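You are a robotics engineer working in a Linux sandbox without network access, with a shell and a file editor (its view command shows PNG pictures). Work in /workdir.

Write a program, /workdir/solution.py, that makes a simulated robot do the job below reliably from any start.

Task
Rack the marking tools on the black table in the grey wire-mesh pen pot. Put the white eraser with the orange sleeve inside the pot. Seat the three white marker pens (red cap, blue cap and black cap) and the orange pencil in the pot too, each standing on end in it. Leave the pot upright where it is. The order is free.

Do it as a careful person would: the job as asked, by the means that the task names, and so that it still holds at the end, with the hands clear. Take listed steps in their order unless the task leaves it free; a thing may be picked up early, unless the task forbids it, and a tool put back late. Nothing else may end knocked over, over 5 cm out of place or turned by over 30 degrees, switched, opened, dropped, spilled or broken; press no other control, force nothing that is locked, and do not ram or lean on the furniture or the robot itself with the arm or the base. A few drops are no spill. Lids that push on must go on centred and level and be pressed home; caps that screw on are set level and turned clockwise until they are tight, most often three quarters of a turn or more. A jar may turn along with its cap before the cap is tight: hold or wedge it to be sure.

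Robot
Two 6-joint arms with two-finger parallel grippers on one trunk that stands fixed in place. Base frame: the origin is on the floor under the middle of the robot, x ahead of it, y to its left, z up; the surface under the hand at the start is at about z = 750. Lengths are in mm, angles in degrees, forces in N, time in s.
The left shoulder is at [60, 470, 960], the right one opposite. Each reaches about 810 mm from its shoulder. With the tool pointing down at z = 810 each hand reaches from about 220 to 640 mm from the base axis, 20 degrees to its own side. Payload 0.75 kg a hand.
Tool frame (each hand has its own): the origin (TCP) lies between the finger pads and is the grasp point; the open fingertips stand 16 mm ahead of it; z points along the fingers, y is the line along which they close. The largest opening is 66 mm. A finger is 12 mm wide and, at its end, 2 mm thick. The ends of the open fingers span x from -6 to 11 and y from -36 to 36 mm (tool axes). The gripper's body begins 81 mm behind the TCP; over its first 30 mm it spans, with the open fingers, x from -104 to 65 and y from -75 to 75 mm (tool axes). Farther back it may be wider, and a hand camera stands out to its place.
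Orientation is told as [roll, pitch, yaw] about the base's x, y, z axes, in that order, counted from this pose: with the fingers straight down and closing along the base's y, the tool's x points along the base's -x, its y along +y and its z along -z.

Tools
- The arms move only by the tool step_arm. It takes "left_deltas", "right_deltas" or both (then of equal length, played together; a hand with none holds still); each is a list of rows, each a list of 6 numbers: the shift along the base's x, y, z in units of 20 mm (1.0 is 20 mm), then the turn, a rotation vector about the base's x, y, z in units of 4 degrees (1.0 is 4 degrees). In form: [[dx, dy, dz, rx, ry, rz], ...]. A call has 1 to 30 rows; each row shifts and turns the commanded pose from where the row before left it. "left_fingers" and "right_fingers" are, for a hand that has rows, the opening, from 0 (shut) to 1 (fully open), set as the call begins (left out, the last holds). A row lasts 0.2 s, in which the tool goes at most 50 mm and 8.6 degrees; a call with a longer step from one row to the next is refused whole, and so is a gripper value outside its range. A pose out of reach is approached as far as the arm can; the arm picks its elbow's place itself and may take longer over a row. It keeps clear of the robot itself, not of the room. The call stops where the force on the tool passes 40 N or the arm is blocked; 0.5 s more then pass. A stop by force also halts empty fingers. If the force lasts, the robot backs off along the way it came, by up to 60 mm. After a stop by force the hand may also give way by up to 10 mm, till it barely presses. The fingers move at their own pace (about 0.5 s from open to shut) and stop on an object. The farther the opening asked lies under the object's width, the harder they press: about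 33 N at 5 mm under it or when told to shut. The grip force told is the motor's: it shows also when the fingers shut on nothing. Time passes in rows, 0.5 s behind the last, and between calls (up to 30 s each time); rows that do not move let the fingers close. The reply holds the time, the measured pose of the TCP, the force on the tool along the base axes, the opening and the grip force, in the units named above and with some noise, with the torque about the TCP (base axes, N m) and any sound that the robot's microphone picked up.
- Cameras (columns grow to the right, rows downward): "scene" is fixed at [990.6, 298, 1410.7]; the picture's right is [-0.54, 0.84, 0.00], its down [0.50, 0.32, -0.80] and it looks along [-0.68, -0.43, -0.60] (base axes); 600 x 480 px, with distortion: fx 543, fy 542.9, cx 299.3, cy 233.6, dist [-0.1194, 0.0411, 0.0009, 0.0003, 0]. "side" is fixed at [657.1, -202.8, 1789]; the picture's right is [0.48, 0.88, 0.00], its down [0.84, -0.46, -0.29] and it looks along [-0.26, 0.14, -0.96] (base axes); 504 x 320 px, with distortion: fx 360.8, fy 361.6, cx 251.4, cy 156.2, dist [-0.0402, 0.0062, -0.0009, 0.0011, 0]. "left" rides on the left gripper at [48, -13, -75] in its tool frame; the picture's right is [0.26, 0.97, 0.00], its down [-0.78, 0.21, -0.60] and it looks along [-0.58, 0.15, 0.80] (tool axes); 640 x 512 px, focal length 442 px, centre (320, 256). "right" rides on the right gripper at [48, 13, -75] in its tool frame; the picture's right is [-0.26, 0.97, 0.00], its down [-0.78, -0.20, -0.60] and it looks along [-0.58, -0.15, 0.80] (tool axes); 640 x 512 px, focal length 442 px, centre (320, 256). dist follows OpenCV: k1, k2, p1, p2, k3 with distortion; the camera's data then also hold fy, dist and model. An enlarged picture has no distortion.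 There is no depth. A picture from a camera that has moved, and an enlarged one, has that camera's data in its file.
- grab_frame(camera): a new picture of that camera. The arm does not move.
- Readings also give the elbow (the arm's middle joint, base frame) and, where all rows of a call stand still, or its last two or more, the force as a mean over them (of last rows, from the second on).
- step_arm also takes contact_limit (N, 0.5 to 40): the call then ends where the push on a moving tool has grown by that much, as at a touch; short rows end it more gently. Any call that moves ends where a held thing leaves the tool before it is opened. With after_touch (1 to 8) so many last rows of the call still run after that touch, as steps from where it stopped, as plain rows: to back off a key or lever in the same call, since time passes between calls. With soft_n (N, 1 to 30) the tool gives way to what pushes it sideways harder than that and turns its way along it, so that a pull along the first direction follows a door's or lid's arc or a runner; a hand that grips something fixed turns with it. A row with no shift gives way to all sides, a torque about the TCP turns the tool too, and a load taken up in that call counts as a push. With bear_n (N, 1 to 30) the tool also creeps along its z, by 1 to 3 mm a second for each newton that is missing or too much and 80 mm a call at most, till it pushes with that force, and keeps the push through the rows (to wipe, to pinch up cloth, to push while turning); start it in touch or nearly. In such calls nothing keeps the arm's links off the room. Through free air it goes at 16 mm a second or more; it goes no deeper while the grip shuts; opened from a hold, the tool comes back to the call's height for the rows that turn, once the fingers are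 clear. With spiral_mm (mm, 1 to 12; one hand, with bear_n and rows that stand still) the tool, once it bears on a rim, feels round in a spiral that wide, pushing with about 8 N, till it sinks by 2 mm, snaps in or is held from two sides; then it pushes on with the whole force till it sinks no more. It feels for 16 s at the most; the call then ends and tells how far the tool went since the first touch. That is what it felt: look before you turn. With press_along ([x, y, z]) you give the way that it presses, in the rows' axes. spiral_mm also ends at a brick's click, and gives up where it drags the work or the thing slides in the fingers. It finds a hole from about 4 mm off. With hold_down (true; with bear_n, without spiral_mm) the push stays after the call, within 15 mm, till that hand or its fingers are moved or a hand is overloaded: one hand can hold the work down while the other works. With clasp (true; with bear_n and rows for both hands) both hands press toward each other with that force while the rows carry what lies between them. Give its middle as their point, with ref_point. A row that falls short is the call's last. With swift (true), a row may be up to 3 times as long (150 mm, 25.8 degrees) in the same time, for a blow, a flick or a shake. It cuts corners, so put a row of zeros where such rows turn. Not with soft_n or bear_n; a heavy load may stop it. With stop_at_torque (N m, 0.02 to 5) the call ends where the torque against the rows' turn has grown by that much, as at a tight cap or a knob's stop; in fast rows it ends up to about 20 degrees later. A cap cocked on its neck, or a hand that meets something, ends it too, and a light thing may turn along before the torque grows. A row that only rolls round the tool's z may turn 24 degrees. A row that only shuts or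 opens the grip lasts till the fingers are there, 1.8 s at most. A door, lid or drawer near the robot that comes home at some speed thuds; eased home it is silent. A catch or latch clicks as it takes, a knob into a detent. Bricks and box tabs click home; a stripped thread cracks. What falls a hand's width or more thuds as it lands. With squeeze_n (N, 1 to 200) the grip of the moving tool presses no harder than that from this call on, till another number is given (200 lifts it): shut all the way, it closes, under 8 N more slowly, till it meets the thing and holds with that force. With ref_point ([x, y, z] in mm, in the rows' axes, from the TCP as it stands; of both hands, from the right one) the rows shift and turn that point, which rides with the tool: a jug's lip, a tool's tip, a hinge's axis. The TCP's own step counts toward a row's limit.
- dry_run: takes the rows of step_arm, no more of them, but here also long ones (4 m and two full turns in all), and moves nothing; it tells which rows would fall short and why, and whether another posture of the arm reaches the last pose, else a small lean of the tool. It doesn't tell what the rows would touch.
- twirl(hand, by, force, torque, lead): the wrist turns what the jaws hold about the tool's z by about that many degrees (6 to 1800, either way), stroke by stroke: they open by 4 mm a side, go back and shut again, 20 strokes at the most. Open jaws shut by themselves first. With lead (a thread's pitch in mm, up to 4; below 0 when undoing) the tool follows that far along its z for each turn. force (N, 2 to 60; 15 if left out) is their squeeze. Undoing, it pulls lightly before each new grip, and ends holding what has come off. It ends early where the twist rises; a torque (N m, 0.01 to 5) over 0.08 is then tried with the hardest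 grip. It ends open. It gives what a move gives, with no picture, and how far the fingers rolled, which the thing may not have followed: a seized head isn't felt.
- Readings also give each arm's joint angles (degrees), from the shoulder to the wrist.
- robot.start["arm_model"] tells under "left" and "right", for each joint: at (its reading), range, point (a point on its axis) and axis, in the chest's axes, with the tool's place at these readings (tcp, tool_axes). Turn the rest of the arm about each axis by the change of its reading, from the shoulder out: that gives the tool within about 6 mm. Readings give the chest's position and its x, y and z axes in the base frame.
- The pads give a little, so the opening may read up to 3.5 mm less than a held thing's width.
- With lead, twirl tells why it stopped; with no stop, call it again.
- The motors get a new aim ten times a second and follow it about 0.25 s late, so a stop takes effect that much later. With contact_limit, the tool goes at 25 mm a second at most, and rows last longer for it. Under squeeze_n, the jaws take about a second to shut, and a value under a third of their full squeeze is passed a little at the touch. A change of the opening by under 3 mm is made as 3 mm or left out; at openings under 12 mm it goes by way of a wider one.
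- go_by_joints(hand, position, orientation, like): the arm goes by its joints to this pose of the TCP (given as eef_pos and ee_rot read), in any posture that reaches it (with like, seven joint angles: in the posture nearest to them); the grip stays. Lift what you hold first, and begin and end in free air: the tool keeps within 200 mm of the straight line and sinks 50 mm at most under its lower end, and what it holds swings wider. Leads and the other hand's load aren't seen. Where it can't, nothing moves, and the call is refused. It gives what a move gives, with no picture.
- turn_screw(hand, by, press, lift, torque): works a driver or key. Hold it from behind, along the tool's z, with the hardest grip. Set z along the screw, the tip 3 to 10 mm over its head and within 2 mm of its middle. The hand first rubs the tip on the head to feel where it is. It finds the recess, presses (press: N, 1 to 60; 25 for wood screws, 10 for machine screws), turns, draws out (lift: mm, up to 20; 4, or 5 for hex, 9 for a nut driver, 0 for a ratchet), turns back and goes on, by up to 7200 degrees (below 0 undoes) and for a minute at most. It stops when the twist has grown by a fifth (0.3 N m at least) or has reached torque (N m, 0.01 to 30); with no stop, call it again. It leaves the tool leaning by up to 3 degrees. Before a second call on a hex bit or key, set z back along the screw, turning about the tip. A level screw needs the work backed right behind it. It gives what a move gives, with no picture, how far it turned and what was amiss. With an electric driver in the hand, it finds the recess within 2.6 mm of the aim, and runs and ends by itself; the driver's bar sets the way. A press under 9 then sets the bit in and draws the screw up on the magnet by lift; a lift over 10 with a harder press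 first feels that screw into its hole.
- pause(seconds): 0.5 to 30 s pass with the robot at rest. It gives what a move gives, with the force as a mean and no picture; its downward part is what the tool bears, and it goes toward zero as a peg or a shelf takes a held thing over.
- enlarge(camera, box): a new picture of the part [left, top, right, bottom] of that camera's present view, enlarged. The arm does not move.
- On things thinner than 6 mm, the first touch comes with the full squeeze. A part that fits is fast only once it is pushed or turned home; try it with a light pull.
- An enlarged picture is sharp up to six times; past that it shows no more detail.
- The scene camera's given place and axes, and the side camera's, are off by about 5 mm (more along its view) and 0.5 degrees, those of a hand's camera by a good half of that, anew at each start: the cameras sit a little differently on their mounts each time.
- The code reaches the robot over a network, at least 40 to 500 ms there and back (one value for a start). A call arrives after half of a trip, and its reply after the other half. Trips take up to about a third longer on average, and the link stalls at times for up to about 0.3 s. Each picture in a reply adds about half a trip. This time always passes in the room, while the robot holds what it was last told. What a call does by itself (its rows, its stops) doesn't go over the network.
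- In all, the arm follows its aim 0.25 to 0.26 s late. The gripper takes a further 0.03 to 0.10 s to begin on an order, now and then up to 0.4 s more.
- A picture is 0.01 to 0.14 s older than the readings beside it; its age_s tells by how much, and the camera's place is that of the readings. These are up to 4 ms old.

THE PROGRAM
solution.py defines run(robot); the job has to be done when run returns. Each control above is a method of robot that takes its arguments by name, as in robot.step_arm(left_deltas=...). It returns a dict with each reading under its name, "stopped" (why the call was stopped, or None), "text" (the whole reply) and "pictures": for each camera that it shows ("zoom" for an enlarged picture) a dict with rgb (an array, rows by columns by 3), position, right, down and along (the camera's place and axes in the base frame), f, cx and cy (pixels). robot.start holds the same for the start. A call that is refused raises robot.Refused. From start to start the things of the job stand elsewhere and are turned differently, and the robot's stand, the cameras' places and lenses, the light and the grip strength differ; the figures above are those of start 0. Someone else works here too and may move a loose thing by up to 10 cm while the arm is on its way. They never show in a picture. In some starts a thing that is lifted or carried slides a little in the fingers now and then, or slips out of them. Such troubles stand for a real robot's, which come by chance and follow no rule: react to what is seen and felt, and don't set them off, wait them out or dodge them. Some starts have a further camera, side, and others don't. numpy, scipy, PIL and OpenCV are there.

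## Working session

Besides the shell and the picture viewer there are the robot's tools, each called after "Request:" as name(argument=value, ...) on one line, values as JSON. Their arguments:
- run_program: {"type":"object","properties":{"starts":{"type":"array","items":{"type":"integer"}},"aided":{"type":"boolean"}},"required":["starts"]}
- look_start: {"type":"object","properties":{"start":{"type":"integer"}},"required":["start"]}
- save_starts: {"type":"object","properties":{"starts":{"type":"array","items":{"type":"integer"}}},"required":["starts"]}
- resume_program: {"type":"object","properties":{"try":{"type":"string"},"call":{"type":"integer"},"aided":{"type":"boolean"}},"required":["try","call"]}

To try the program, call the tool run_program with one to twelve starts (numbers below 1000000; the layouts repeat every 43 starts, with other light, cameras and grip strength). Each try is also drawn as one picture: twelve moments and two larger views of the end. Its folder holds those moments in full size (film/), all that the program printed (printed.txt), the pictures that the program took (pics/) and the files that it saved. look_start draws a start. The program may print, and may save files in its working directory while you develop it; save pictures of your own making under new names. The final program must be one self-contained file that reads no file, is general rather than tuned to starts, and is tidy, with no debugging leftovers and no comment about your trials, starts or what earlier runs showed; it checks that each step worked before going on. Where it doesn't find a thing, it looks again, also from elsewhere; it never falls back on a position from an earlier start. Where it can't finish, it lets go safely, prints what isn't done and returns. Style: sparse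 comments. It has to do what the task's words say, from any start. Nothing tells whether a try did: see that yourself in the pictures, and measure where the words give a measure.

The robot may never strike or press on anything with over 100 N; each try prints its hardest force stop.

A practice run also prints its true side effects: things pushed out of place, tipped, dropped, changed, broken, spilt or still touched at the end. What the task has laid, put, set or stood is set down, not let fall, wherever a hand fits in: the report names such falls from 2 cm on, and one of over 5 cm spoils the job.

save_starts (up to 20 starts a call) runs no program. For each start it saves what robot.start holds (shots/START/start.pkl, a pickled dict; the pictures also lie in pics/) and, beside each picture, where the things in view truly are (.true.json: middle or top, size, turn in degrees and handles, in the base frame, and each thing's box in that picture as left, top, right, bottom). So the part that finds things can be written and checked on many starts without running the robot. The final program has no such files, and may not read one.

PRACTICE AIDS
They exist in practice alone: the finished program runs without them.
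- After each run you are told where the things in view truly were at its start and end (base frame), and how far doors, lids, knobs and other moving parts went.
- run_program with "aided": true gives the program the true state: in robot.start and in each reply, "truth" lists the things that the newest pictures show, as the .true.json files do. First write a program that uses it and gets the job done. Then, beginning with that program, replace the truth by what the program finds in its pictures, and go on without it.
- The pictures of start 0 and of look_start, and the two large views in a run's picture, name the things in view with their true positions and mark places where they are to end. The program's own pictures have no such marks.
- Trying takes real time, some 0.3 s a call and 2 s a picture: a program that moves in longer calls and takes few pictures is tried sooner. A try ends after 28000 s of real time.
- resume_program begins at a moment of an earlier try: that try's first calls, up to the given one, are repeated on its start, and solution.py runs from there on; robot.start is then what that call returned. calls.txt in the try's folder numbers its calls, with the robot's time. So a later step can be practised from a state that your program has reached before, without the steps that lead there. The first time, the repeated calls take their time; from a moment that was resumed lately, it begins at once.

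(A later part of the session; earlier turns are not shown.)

```bash
cd /workdir/dev && cat e_kin.py g_arm.py
```

```text
# ---------------------------------------------------------------- arm geometry

UPPER, FORE, HAND, BEND = 305.9, 300.0, 199.7, rad(11.25)
SIDE = {"left": 1, "right": -1}
SHOULDER = {hand: vec(60, 470 * side, 960) for hand, side in SIDE.items()}
LEAST = np.radians([-170, -98, 39, -168, 16, -168])
MOST = np.radians([170, 68.5, 165, 168, 121, 168])
EASY = np.radians([10, 10, 20, 25, 20, 25])


def chain(hand, q):
    """Elbow, wrist and tool pose."""
    waist = rot_z(q[0])
    elbow = SHOULDER[hand] + UPPER * (waist @ rot_y(q[1] + BEND)[:, 2])
    fore = waist @ rot_y(q[1] + q[2])
    wrist = elbow + FORE * fore[:, 2]
    R = fore @ rot_z(q[3]) @ rot_y(q[4]) @ rot_z(q[5])
    return elbow, wrist, Pose(wrist + HAND * R[:, 2], R)


def solve(hand, tool):
    x, y, z = tool.p - HAND * tool.R[:, 2] - SHOULDER[hand]
    d = math.sqrt(x * x + y * y + z * z)
    if not 60 < d < UPPER + FORE:
        return None
    waist, line = math.atan2(y, x), math.atan2(math.hypot(x, y), z)
    above = math.acos((UPPER ** 2 + d * d - FORE ** 2) / (2 * UPPER * d))
    below = math.acos((FORE ** 2 + d * d - UPPER ** 2) / (2 * FORE * d))
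    M = (rot_z(waist) @ rot_y(line + below)).T @ tool.R
    return vec(waist, line - above - BEND, above + below + BEND, math.atan2(M[1, 2], M[0, 2]),
               math.atan2(math.hypot(M[0, 2], M[1, 2]), M[2, 2]), math.atan2(M[2, 1], -M[2, 0]))


def awkwardness(q):
    """Grows near the joints' limits, a stretched elbow and a straight wrist."""
    room = -1 if q is None else np.minimum(q - LEAST, MOST - q)
    return math.inf if np.min(room) < 0 else float((np.maximum(1 - room / EASY, 0) ** 2).sum())


def loads(q):
    """The levers by which gravity bends each joint."""
    sp, cp = math.sin(q[1] + q[2]), math.cos(q[1] + q[2])
    s4, c4, s5, c5 = math.sin(q[3]), math.cos(q[3]), math.sin(q[4]), math.cos(q[4])
    shoulder = 0.95 * math.sin(q[1] + BEND) + 0.7 * sp + 0.4 * (cp * c4 * s5 + sp * c5)
    return vec(0, shoulder, sp, -sp * s4 * s5, cp * s5 + c4 * sp * c5, 0)


def pointing(azimuth, tilt):
    return rot_z(azimuth) @ rot_y(-tilt) @ DOWN


def finger_points(opening):
    z = vec(16, 11, 6, 1, -4, -9, -14, -20, -26, -33, -42, -50, -58)
    x0, x1, y0, y1 = (np.interp(-z, -FINGER[:, 0], FINGER[:, k]) for k in range(1, 5))
    return np.vstack([np.c_[x, side * (opening / 2 + y), z, 0 * z]
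                      for side in (-1, 1) for x in (x0, (x0 + x1) / 2, x1) for y in (y0, y1)])


def finger_balls(opening):
    return np.array([(2, side * (opening / 2 + y), z, r) for side in (-1, 1)
                     for y, z, r in ((2, 10, 7), (6, -4, 12), (13, -24, 19), (17, -48, 27))])


def body_balls(hand):
    rail = [(0, y, -88, 23) for y in np.linspace(-60, 60, 7)]
    return np.array(rail + [(50, -13 * SIDE[hand], -79, 15), (-52, 0, -112, 30), (-80, 0, -112, 32),
                            (0, 0, -125, 40), (0, 0, -160, 42), (0, 0, -200, 50)])


def link_balls(hand, q):
    elbow, wrist, _ = chain(hand, q)
    t = np.linspace(0, 0.86, 7)[:, None]
    return np.c_[elbow + t * (wrist - elbow), np.full(len(t), 40)]


def arm_balls(hand, q, tool, opening):
    """The whole arm, as it stands in the cameras' way."""
    upper = SHOULDER[hand] + np.linspace(0, UPPER, 9)[:, None] * (rot_z(q[0]) @ rot_y(q[1])[:, 2])
    gripper = placed(np.vstack([finger_balls(opening), body_balls(hand)]), tool)
    return np.vstack([np.c_[upper, np.linspace(35, 65, 9)], link_balls(hand, q), gripper])


# ---------------------------------------------------------------- moving

SAG = np.radians([0, 1.05, 0.38, 0.43, 0.13, 0])
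PLAY, PLAY_UNDER_LOAD = np.radians([0.14, 0.36, 0.37, 0.14, 0.17, 0.15]), np.radians([0, 0.59, 0, 0, 0, 0])
FULL_OPENING = 66.0
BEARING = 11.5


class Setback(Exception):
    pass


def eased(count):
    t = np.arange(1, count + 1) / count
    return t * t * (3 - 2 * t)


def between(start, goal, lift, t):
    """A way between two postures, on which the shoulder rises by lift."""
    return start + t * t * (3 - 2 * t) * (goal - start) - vec(0, lift * math.sin(math.pi * t), 0, 0, 0, 0)


class Arms:
    """Drives the arms by their joints, allowing for their sag and for the friction that makes them lag."""

    def __init__(self, robot, belief):
        self.robot, self.belief = robot, belief
        self.read, self.opening, self.borne, self.adrift = {}, {}, {}, set(HANDS)
        self.trim = {hand: np.zeros(6) for hand in HANDS}
        self.note(robot.start)
        self.command = {hand: chain(hand, q - SAG * loads(q))[2] for hand, q in belief.q.items()}
        for hand in HANDS:
            belief.mount[hand] = self.read[hand].inv() @ View(robot.start["pictures"][hand], hand).told

    def note(self, reply):
        for hand in HANDS:
            R = Rotation.from_euler("xyz", reply[hand + "_ee_rot"], degrees=True).as_matrix() @ DOWN
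            self.read[hand], self.opening[hand] = Pose(reply[hand + "_eef_pos"], R), reply[hand + "_gripper_width"]
            self.borne[hand] = reply[hand + "_ft_force"][2]
            self.belief.arm_at(hand, self.read[hand])

    def jump(self, hand, q):
        """A free move by the robot's own planner, after which the commanded pose is known exactly."""
        tool, side = chain(hand, q)[2], -SIDE[hand]
        like = np.degrees([side * q[0], q[1], 0, q[2], side * q[3], q[4], side * q[5]])
        angles = Rotation.from_matrix(tool.R @ DOWN).as_euler("xyz", degrees=True)
        reply = self.robot.go_by_joints(hand=hand, position=tool.p.tolist(), orientation=angles.tolist(),
                                        like=like.tolist())
        self.note(reply)
        self.command[hand] = self.read[hand] if reply["stopped"] else tool
        if not reply["stopped"]:
            self.adrift.discard(hand)

    def send(self, hand, tools, opening=None):
        """Plays commanded poses; returns why the arm stopped, if it did."""
        rows, last = [], self.command[hand]
        for tool in tools:
            d = tool.minus(last)
            parts = int(max(norm(d[:3]) / 48, norm(d[3:]) / rad(8.4))) + 1
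            rows += [(np.r_[d[:3] / 20, np.degrees(d[3:]) / 4] / parts).tolist()] * parts
            last = tool
        fingers = {} if opening is None else {hand + "_fingers": min(opening / FULL_OPENING, 1.0)}
        for first in range(0, len(rows), 30):
            reply = self.robot.step_arm(**{hand + "_deltas": rows[first:first + 30]}, **fingers)
            self.note(reply)
            if reply["stopped"] or "out of reach" in reply["text"]:
                self.adrift.add(hand)
            if reply["stopped"]:
                self.command[hand] = self.read[hand]
                return reply["stopped"]
        self.command[hand] = last
        return None

    def follow(self, hand, path, opening=None):
        """Takes the joints along these readings, and trims later commands by how far they fall short."""
        q, aim, trim = self.belief.q[hand], solve(hand, self.command[hand]), self.trim[hand]
        lead = np.zeros(6) if aim is None else aim - q + SAG * loads(q) - trim
        tools = []
        for goal in path:
            play = PLAY + PLAY_UNDER_LOAD * np.abs(loads(goal))
            lead, q = np.clip(np.clip(lead, -play, play) + 15 * (goal - q), -play, play), goal
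            tools.append(chain(hand, q - SAG * loads(q) + trim + lead)[2])
        stopped = self.send(hand, tools, opening)
        if not stopped:
            short = np.clip(q - self.belief.q[hand], -rad(0.8), rad(0.8))
            self.trim[hand] = np.clip(trim + 0.25 * short, -rad(1.5), rad(1.5))
        return stopped

    def swing(self, hand, goal, lift, slowness=1.0, opening=None):
        """Moves through the joints' own space; returns why it stopped, if it did."""
        q = self.belief.q[hand]
        tools = [chain(hand, between(q, goal, lift, t))[2] for t in np.linspace(0, 1, 9)]
        steps = np.array([b.minus(a) for a, b in zip(tools, tools[1:])])
        size = np.maximum(norm(steps[:, :3], axis=1) / 26, norm(steps[:, 3:], axis=1) / rad(5.5)).sum()
        return self.follow(hand, [between(q, goal, lift, t) for t in eased(int(slowness * size) + 3)], opening)

    def line(self, hand, goal, pace=12.0):
        """Moves the tool straight to a true pose; returns why it stopped, if it did."""
        start = self.belief.tool(hand)
        d = goal.minus(start)
        count = int(max(norm(d[:3]), 150 * norm(d[3:])) / pace) + 2
        path = [self.belief.joints(hand, start.toward(goal, t)) for t in eased(count)]
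        if any(q is None for q in path):
            raise Setback(f"the {hand} arm can't go straight there")
        return self.follow(hand, path)

    def go(self, hand, goal, within=4.0, points=((0, 0, 10),), pace=12.0):
        """Moves straight and corrects until these points of the tool frame are near their goals; returns the miss."""
        miss = math.inf
        for attempt in range(5):
            stopped = self.line(hand, goal, pace / (1 + attempt))
            if stopped and "force" not in stopped:
                raise Setback(f"the {hand} arm stopped: {stopped}")
            off = self.belief.tool(hand)(points) - goal(points)
            before, miss = miss, norm(off * (1, 1, 0.6), axis=1).max()
            high = off[:, 2].min()
            held_up = high > 3 and self.borne[hand] > BEARING or high > 7 and attempt > 1 and miss > 0.7 * before
            if miss < within or held_up and not stopped:
                break
        return miss

    def touch_down(self, hand, goal):
        """Sinks the last millimetres in small steps, until the table bears the fingers, and then eases off."""
        self.line(hand, goal.moved(3.5 * UP), 3)
        touch = max(10, self.borne[hand] + 3.5)
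        for height in (1.5, -0.5, -2.5, -4.5):
            before = self.command[hand]
            if self.belief.tool(hand).p[2] < goal.p[2] - 2 or self.line(hand, goal.moved(height * UP), 3):
                break
            if self.borne[hand] > touch:
                self.send(hand, [before])
                break

    def rest(self, hand):
        self.send(hand, [self.command[hand]] * 4)

    def grip(self, hand, opening):
        """A stop by force halts the fingers too, so the order is then given again."""
        for _ in range(3):
            if not self.send(hand, [self.command[hand]] * 4, opening):
                break
        return self.opening[hand]
```

Request:
run_program(starts=[30,31,32,33,34,35,36,37,38,39,40,41])

```text
start 30: the program ran to its end; ended at 706 s after 367 calls; force stops 0; side effects: none; picture: runs/038_start30/film.png
truly, at the start (base frame, mm): eraser middle [458.0, -294.0, 756.0], turned -111.0 degrees; pen pot middle [450.0, -110.0, 799.0], turned -90.0 degrees; marker pen middle [471.0, 175.0, 759.0], turned 115.0 degrees; marker pen middle [288.0, 100.0, 759.0], turned 139.0 degrees; marker pen middle [365.0, -373.0, 759.0], turned 0.0 degrees; orange pencil middle [316.0, -83.0, 753.0], turned -166.0 degrees; white tailor's chalk middle [300.0, -310.0, 753.0], turned -90.0 degrees; narrow cloth offcut middle [665.0, -329.0, 751.0], its own corners [[594.0, -275.0, 751.0], [649.0, -378.0, 752.0], [732.0, -349.0, 750.0], [734.0, -295.0, 762.0]], 100% lying open; curl of ravelled yarn middle [702.0, -303.0, 755.0], its own corners [[703.0, -291.0, 753.0], [689.0, -304.0, 751.0], [698.0, -314.0, 755.0], [720.0, -306.0, 760.0]], 100% lying open; frayed cloth sliver middle [709.0, -282.0, 756.0],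 its own corners [[696.0, -270.0, 751.0], [716.0, -300.0, 762.0], [718.0, -295.0, 761.0], [705.0, -271.0, 753.0]], 100% lying open; small card sheet middle [707.0, -155.0, 750.0], its own corners [[575.0, -30.0, 750.0], [634.0, -321.0, 750.0], [840.0, -279.0, 751.0], [780.0, 12.0, 750.0]], 100% lying open
truly, at the end (base frame, mm): eraser middle [449.0, -106.0, 785.0], turned -78.0 degrees; pen pot middle [449.0, -110.0, 799.0], turned -90.0 degrees; marker pen middle [465.0, -118.0, 821.0], turned -27.0 degrees; marker pen middle [430.0, -97.0, 821.0], turned 180.0 degrees; marker pen middle [448.0, -133.0, 822.0], turned 27.0 degrees; orange pencil middle [434.0, -132.0, 815.0], turned 114.0 degrees; white tailor's chalk middle [300.0, -310.0, 753.0], turned -90.0 degrees
the right arm stopped: stopped in row 15 (right hand): the held thing left the tool; the commanded pose is now the measured one

start 31: the program ran to its end; ended at 529 s after 280 calls; force stops 0; side effects: none; picture: runs/038_start31/film.png
truly, at the start (base frame, mm): eraser middle [559.0, -206.0, 756.0], turned 93.0 degrees; pen pot middle [500.0, 35.0, 799.0], turned -90.0 degrees; marker pen middle [644.0, 121.0, 759.0], turned 144.0 degrees; marker pen middle [373.0, 197.0, 759.0], turned -76.0 degrees; marker pen middle [423.0, -70.0, 759.0], turned 86.0 degrees; orange pencil middle [359.0, 36.0, 753.0], turned 108.0 degrees; white tailor's chalk middle [350.0, -165.0, 753.0], turned -90.0 degrees
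truly, at the end (base frame, mm): eraser middle [516.0, 51.0, 785.0], turned 117.0 degrees; pen pot middle [500.0, 34.0, 799.0], turned -90.0 degrees; marker pen middle [516.0, 22.0, 821.0], turned -72.0 degrees; marker pen middle [496.0, 12.0, 821.0], turned -4.0 degrees; marker pen middle [479.0, 43.0, 821.0], turned 11.0 degrees; orange pencil middle [477.0, 20.0, 817.0], turned 28.0 degrees; white tailor's chalk middle [350.0, -165.0, 753.0], turned -90.0 degrees

start 32: the program ran to its end; ended at 686 s after 359 calls; force stops 1, the hardest at 40 N; side effects: none; picture: runs/038_start32/film.png
truly, at the start (base frame, mm): eraser middle [404.0, -126.0, 756.0], turned 73.0 degrees; pen pot middle [502.0, 63.0, 799.0], turned -79.0 degrees; marker pen middle [435.0, 219.0, 759.0], turned -94.0 degrees; marker pen middle [317.0, 233.0, 759.0], turned -129.0 degrees; marker pen middle [331.0, -243.0, 759.0], turned 131.0 degrees; orange pencil middle [294.0, 49.0, 753.0], turned 67.0 degrees; white tailor's chalk middle [250.0, -143.0, 753.0], turned -90.0 degrees
truly, at the end (base frame, mm): eraser middle [516.0, 51.0, 785.0], turned 137.0 degrees; pen pot middle [502.0, 63.0, 799.0], turned -79.0 degrees; marker pen middle [521.0, 77.0, 821.0], turned -23.0 degrees; marker pen middle [494.0, 43.0, 821.0], turned -13.0 degrees; marker pen middle [488.0, 76.0, 821.0], turned 11.0 degrees; orange pencil middle [507.0, 90.0, 817.0], turned -90.0 degrees; white tailor's chalk middle [250.0, -143.0, 753.0], turned -90.0 degrees; narrow cloth offcut middle [615.0, -379.0, 751.0], its own corners [[544.0, -325.0, 751.0], [599.0, -428.0, 752.0], [682.0, -399.0, 750.0], [684.0, -345.0, 762.0]], 100% lying open
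the left arm stopped: stopped in row 10 (left hand): the held thing left the tool; the commanded pose is now the measured one
the right arm stopped: stopped in row 17 (right hand): the held thing left the tool; the commanded pose is now the measured one

start 33: the program ran to its end; ended at 586 s after 319 calls; force stops 0; side effects: none; picture: runs/038_start33/film.png
truly, at the start (base frame, mm): eraser middle [620.0, 56.0, 756.0], turned 154.0 degrees; pen pot middle [492.0, 193.0, 799.0], turned 83.0 degrees; marker pen middle [630.0, 355.0, 759.0], turned 74.0 degrees; marker pen middle [408.0, 388.0, 759.0], turned -11.0 degrees; marker pen middle [383.0, -83.0, 759.0], turned -116.0 degrees; orange pencil middle [304.0, 198.0, 753.0], turned -117.0 degrees; narrow tape roll middle [727.0, -677.0, 754.0], turned -152.0 degrees
truly, at the end (base frame, mm): eraser middle [504.0, 192.0, 785.0], turned 93.0 degrees; pen pot middle [492.0, 193.0, 799.0], turned 83.0 degrees; marker pen middle [501.0, 172.0, 821.0], turned -4.0 degrees; marker pen middle [496.0, 212.0, 821.0], turned -55.0 degrees; marker pen middle [474.0, 190.0, 821.0], turned -5.0 degrees; orange pencil middle [477.0, 214.0, 817.0], turned -64.0 degrees

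start 34: the program ran to its end; ended at 806 s after 401 calls; force stops 0; side effects: none; picture: runs/038_start34/film.png
truly, at the start (base frame, mm): eraser middle [580.0, 76.0, 756.0], turned 99.0 degrees; pen pot middle [495.0, 148.0, 799.0], turned 170.0 degrees; marker pen middle [489.0, 313.0, 759.0], turned -102.0 degrees; marker pen middle [269.0, 292.0, 759.0], turned 55.0 degrees; marker pen middle [411.0, -161.0, 759.0], turned 17.0 degrees; orange pencil middle [314.0, -15.0, 753.0], turned 87.0 degrees; white tailor's chalk middle [300.0, -109.0, 753.0], turned -90.0 degrees
truly, at the end (base frame, mm): eraser middle [580.0, 76.0, 756.0], turned 99.0 degrees; pen pot middle [496.0, 148.0, 799.0], turned 170.0 degrees; marker pen middle [517.0, 140.0, 821.0], turned -110.0 degrees; marker pen middle [495.0, 125.0, 821.0], turned 20.0 degrees; marker pen middle [477.0, 147.0, 820.0], turned 12.0 degrees; orange pencil middle [503.0, 174.0, 817.0], turned 116.0 degrees
there is no way to take the eraser now
there is no way to take the eraser now
there is no way to take the eraser now
the eraser can't be found
there is no way to take the eraser now
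there is no way to take the eraser now
there is no way to take the eraser now
the eraser can't be found
Not done: the eraser isn't in the pot.

start 35: the program ran to its end; ended at 672 s after 374 calls; force stops 1, the hardest at 40 N; side effects: none; picture: runs/038_start35/film.png
truly, at the start (base frame, mm): eraser middle [611.0, 56.0, 756.0], turned -162.0 degrees; pen pot middle [600.0, 144.0, 799.0], turned 179.0 degrees; marker pen middle [608.0, 308.0, 759.0], turned -87.0 degrees; marker pen middle [437.0, 196.0, 759.0], turned 121.0 degrees; marker pen middle [498.0, -102.0, 759.0], turned -4.0 degrees; orange pencil middle [315.0, 208.0, 753.0], turned -12.0 degrees; white tailor's chalk middle [350.0, -31.0, 753.0], turned -90.0 degrees
truly, at the end (base frame, mm): eraser middle [618.0, 135.0, 785.0], turned -136.0 degrees; pen pot middle [601.0, 145.0, 799.0], turned 179.0 degrees; marker pen middle [621.0, 159.0, 821.0], turned -63.0 degrees; marker pen middle [598.0, 126.0, 821.0], turned 4.0 degrees; marker pen middle [587.0, 149.0, 821.0], turned -62.0 degrees; orange pencil middle [594.0, 169.0, 817.0], turned 123.0 degrees
the eraser isn't where it was

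start 36: the program ran to its end; ended at 679 s after 359 calls; force stops 0; side effects: none; picture: runs/038_start36/film.png
truly, at the start (base frame, mm): eraser middle [496.0, 127.0, 756.0], turned 130.0 degrees; pen pot middle [472.0, 215.0, 799.0], turned -179.0 degrees; marker pen middle [429.0, 341.0, 759.0], turned 84.0 degrees; marker pen middle [328.0, 287.0, 759.0], turned 36.0 degrees; marker pen middle [265.0, -106.0, 759.0], turned 43.0 degrees; orange pencil middle [263.0, 151.0, 753.0], turned 138.0 degrees; white tailor's chalk middle [250.0, -26.0, 753.0], turned -90.0 degrees
truly, at the end (base frame, mm): eraser middle [476.0, 221.0, 785.0], turned 99.0 degrees; pen pot middle [472.0, 216.0, 799.0], turned -179.0 degrees; marker pen middle [489.0, 206.0, 821.0], turned -151.0 degrees; marker pen middle [464.0, 194.0, 821.0], turned -2.0 degrees; marker pen middle [451.0, 229.0, 821.0], turned -116.0 degrees; orange pencil middle [482.0, 236.0, 810.0], turned 156.0 degrees
the red marker isn't where it was

start 37: the program ran to its end; ended at 551 s after 280 calls; force stops 0; side effects: none; picture: runs/038_start37/film.png
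truly, at the start (base frame, mm): eraser middle [415.0, 52.0, 756.0], turned 41.0 degrees; pen pot middle [488.0, 156.0, 799.0], turned 86.0 degrees; marker pen middle [584.0, 283.0, 759.0], turned -106.0 degrees; marker pen middle [347.0, 330.0, 759.0], turned 37.0 degrees; marker pen middle [362.0, -125.0, 759.0], turned -174.0 degrees; orange pencil middle [299.0, 164.0, 753.0], turned -140.0 degrees; white tailor's chalk middle [250.0, -43.0, 753.0], turned -90.0 degrees; small card sheet middle [657.0, -155.0, 750.0], its own corners [[525.0, -30.0, 750.0], [584.0, -321.0, 750.0], [790.0, -279.0, 751.0], [730.0, 12.0, 750.0]], 100% lying open
truly, at the end (base frame, mm): eraser middle [492.0, 149.0, 785.0], turned -105.0 degrees; pen pot middle [490.0, 154.0, 799.0], turned 86.0 degrees; marker pen middle [516.0, 150.0, 821.0], turned -111.0 degrees; marker pen middle [503.0, 169.0, 821.0], turned -79.0 degrees; marker pen middle [472.0, 144.0, 821.0], turned 79.0 degrees; orange pencil middle [490.0, 179.0, 816.0], turned -115.0 degrees; narrow cloth offcut middle [615.0, -329.0, 751.0], its own corners [[544.0, -275.0, 751.0], [599.0, -378.0, 752.0], [682.0, -349.0, 750.0], [684.0, -295.0, 762.0]], 100% lying open

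start 38: the program ran to its end; ended at 726 s after 347 calls; force stops 0; side effects: none; picture: runs/038_start38/film.png
truly, at the start (base frame, mm): eraser middle [456.0, -288.0, 756.0], turned 84.0 degrees; pen pot middle [400.0, -94.0, 799.0], turned -90.0 degrees; marker pen middle [479.0, 170.0, 759.0], turned 132.0 degrees; marker pen middle [223.0, 57.0, 759.0], turned 82.0 degrees; marker pen middle [397.0, -391.0, 759.0], turned -45.0 degrees; orange pencil middle [247.0, -79.0, 753.0], turned 21.0 degrees; white tailor's chalk middle [250.0, -294.0, 753.0], turned -90.0 degrees; narrow cloth offcut middle [615.0, -279.0, 751.0], its own corners [[545.0, -225.0, 751.0], [599.0, -328.0, 752.0], [682.0, -299.0, 750.0], [684.0, -245.0, 762.0]], 100% lying open; curl of ravelled yarn middle [652.0, -253.0, 755.0], its own corners [[653.0, -241.0, 753.0], [639.0, -254.0, 751.0], [648.0, -264.0, 755.0], [670.0, -255.0, 760.0]], 100% lying open; frayed cloth sliver middle [659.0, -232.0, 756.0], its own corners [[646.0, -219.0, 751.0], [666.0, -250.0, 762.0], [668.0, -244.0, 761.0], [655.0, -221.0, 753.0]], 100% lying open; large cloth offcut middle [715.0, -327.0, 754.0], its own corners [[669.0, -245.0, 761.0], [630.0, -350.0, 753.0], [783.0, -436.0, 752.0], [792.0, -290.0, 751.0]], 100% lying open
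truly, at the end (base frame, mm): eraser middle [401.0, -90.0, 785.0], turned -66.0 degrees; pen pot middle [400.0, -94.0, 799.0], turned -90.0 degrees; marker pen middle [418.0, -100.0, 822.0], turned -133.0 degrees; marker pen middle [385.0, -77.0, 821.0], turned -86.0 degrees; marker pen middle [390.0, -113.0, 821.0], turned 8.0 degrees; orange pencil middle [417.0, -81.0, 810.0], turned 136.0 degrees; white tailor's chalk middle [250.0, -294.0, 753.0], turned -90.0 degrees

start 39: the program ran to its end; ended at 490 s after 264 calls; force stops 0; side effects: none; picture: runs/038_start39/film.png
truly, at the start (base frame, mm): eraser middle [396.0, -164.0, 756.0], turned -174.0 degrees; pen pot middle [450.0, 8.0, 799.0], turned 151.0 degrees; marker pen middle [391.0, 173.0, 759.0], turned 65.0 degrees; marker pen middle [263.0, 88.0, 759.0], turned -134.0 degrees; marker pen middle [419.0, -315.0, 759.0], turned -11.0 degrees; orange pencil middle [244.0, -79.0, 753.0], turned -159.0 degrees; white tailor's chalk middle [250.0, -297.0, 753.0], turned -90.0 degrees; small card sheet middle [657.0, -205.0, 750.0], its own corners [[525.0, -80.0, 750.0], [584.0, -371.0, 750.0], [790.0, -329.0, 751.0], [730.0, -38.0, 750.0]], 100% lying open; narrow cloth offcut middle [615.0, -379.0, 751.0], its own corners [[545.0, -325.0, 751.0], [599.0, -428.0, 752.0], [682.0, -399.0, 750.0], [684.0, -345.0, 762.0]], 100% lying open; frayed cloth sliver middle [659.0, -332.0, 756.0], its own corners [[646.0, -319.0, 751.0], [666.0, -350.0, 762.0], [668.0, -344.0, 761.0], [655.0, -321.0, 753.0]], 100% lying open; curl of ravelled yarn middle [652.0, -353.0, 755.0], its own corners [[653.0, -341.0, 753.0], [639.0, -354.0, 751.0], [648.0, -364.0, 755.0], [670.0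, -355.0, 760.0]], 100% lying open
truly, at the end (base frame, mm): eraser middle [459.0, 13.0, 785.0], turned -161.0 degrees; pen pot middle [451.0, 7.0, 799.0], turned 153.0 degrees; marker pen middle [467.0, -7.0, 821.0], turned -87.0 degrees; marker pen middle [446.0, -10.0, 822.0], turned -49.0 degrees; marker pen middle [436.0, 17.0, 821.0], turned -4.0 degrees; orange pencil middle [433.0, -14.0, 816.0], turned 111.0 degrees; white tailor's chalk middle [250.0, -297.0, 753.0], turned -90.0 degrees; narrow cloth offcut middle [615.0, -379.0, 751.0], its own corners [[545.0, -325.0, 751.0], [599.0, -428.0, 752.0], [682.0, -399.0, 750.0], [684.0, -345.0, 762.0]], 100% lying open

start 40: the program ran to its end; ended at 703 s after 335 calls; force stops 0; side effects: none; picture: runs/038_start40/film.png
truly, at the start (base frame, mm): eraser middle [556.0, -121.0, 756.0], turned 142.0 degrees; pen pot middle [500.0, -37.0, 799.0], turned -90.0 degrees; marker pen middle [626.0, 144.0, 759.0], turned -100.0 degrees; marker pen middle [396.0, 174.0, 759.0], turned 110.0 degrees; marker pen middle [494.0, -301.0, 759.0], turned 77.0 degrees; orange pencil middle [408.0, -138.0, 753.0], turned 158.0 degrees; white tailor's chalk middle [350.0, -237.0, 753.0], turned -90.0 degrees
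truly, at the end (base frame, mm): eraser middle [512.0, -29.0, 785.0], turned 124.0 degrees; pen pot middle [502.0, -37.0, 799.0], turned -91.0 degrees; marker pen middle [525.0, -45.0, 821.0], turned -61.0 degrees; marker pen middle [489.0, -17.0, 821.0], turned -69.0 degrees; marker pen middle [496.0, -55.0, 821.0], turned 4.0 degrees; orange pencil middle [477.0, -37.0, 816.0], turned -4.0 degrees; white tailor's chalk middle [350.0, -237.0, 753.0], turned -90.0 degrees

start 41: the program ran to its end; ended at 676 s after 384 calls; force stops 1, the hardest at 40 N; side effects: none; picture: runs/038_start41/film.png
truly, at the start (base frame, mm): eraser middle [526.0, -377.0, 756.0], turned 46.0 degrees; pen pot middle [500.0, -188.0, 799.0], turned -90.0 degrees; marker pen middle [551.0, 100.0, 759.0], turned -40.0 degrees; marker pen middle [499.0, -60.0, 759.0], turned 40.0 degrees; marker pen middle [520.0, -295.0, 759.0], turned 26.0 degrees; orange pencil middle [316.0, -287.0, 753.0], turned -84.0 degrees; white tailor's chalk middle [350.0, -388.0, 753.0], turned -90.0 degrees
truly, at the end (base frame, mm): eraser middle [508.0, -195.0, 785.0], turned 126.0 degrees; pen pot middle [500.0, -188.0, 799.0], turned -90.0 degrees; marker pen middle [521.0, -178.0, 821.0], turned 78.0 degrees; marker pen middle [499.0, -170.0, 821.0], turned -22.0 degrees; marker pen middle [482.0, -192.0, 821.0], turned 19.0 degrees; orange pencil middle [485.0, -210.0, 817.0], turned 28.0 degrees; white tailor's chalk middle [350.0, -388.0, 753.0], turned -90.0 degrees
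the eraser isn't where it was
```

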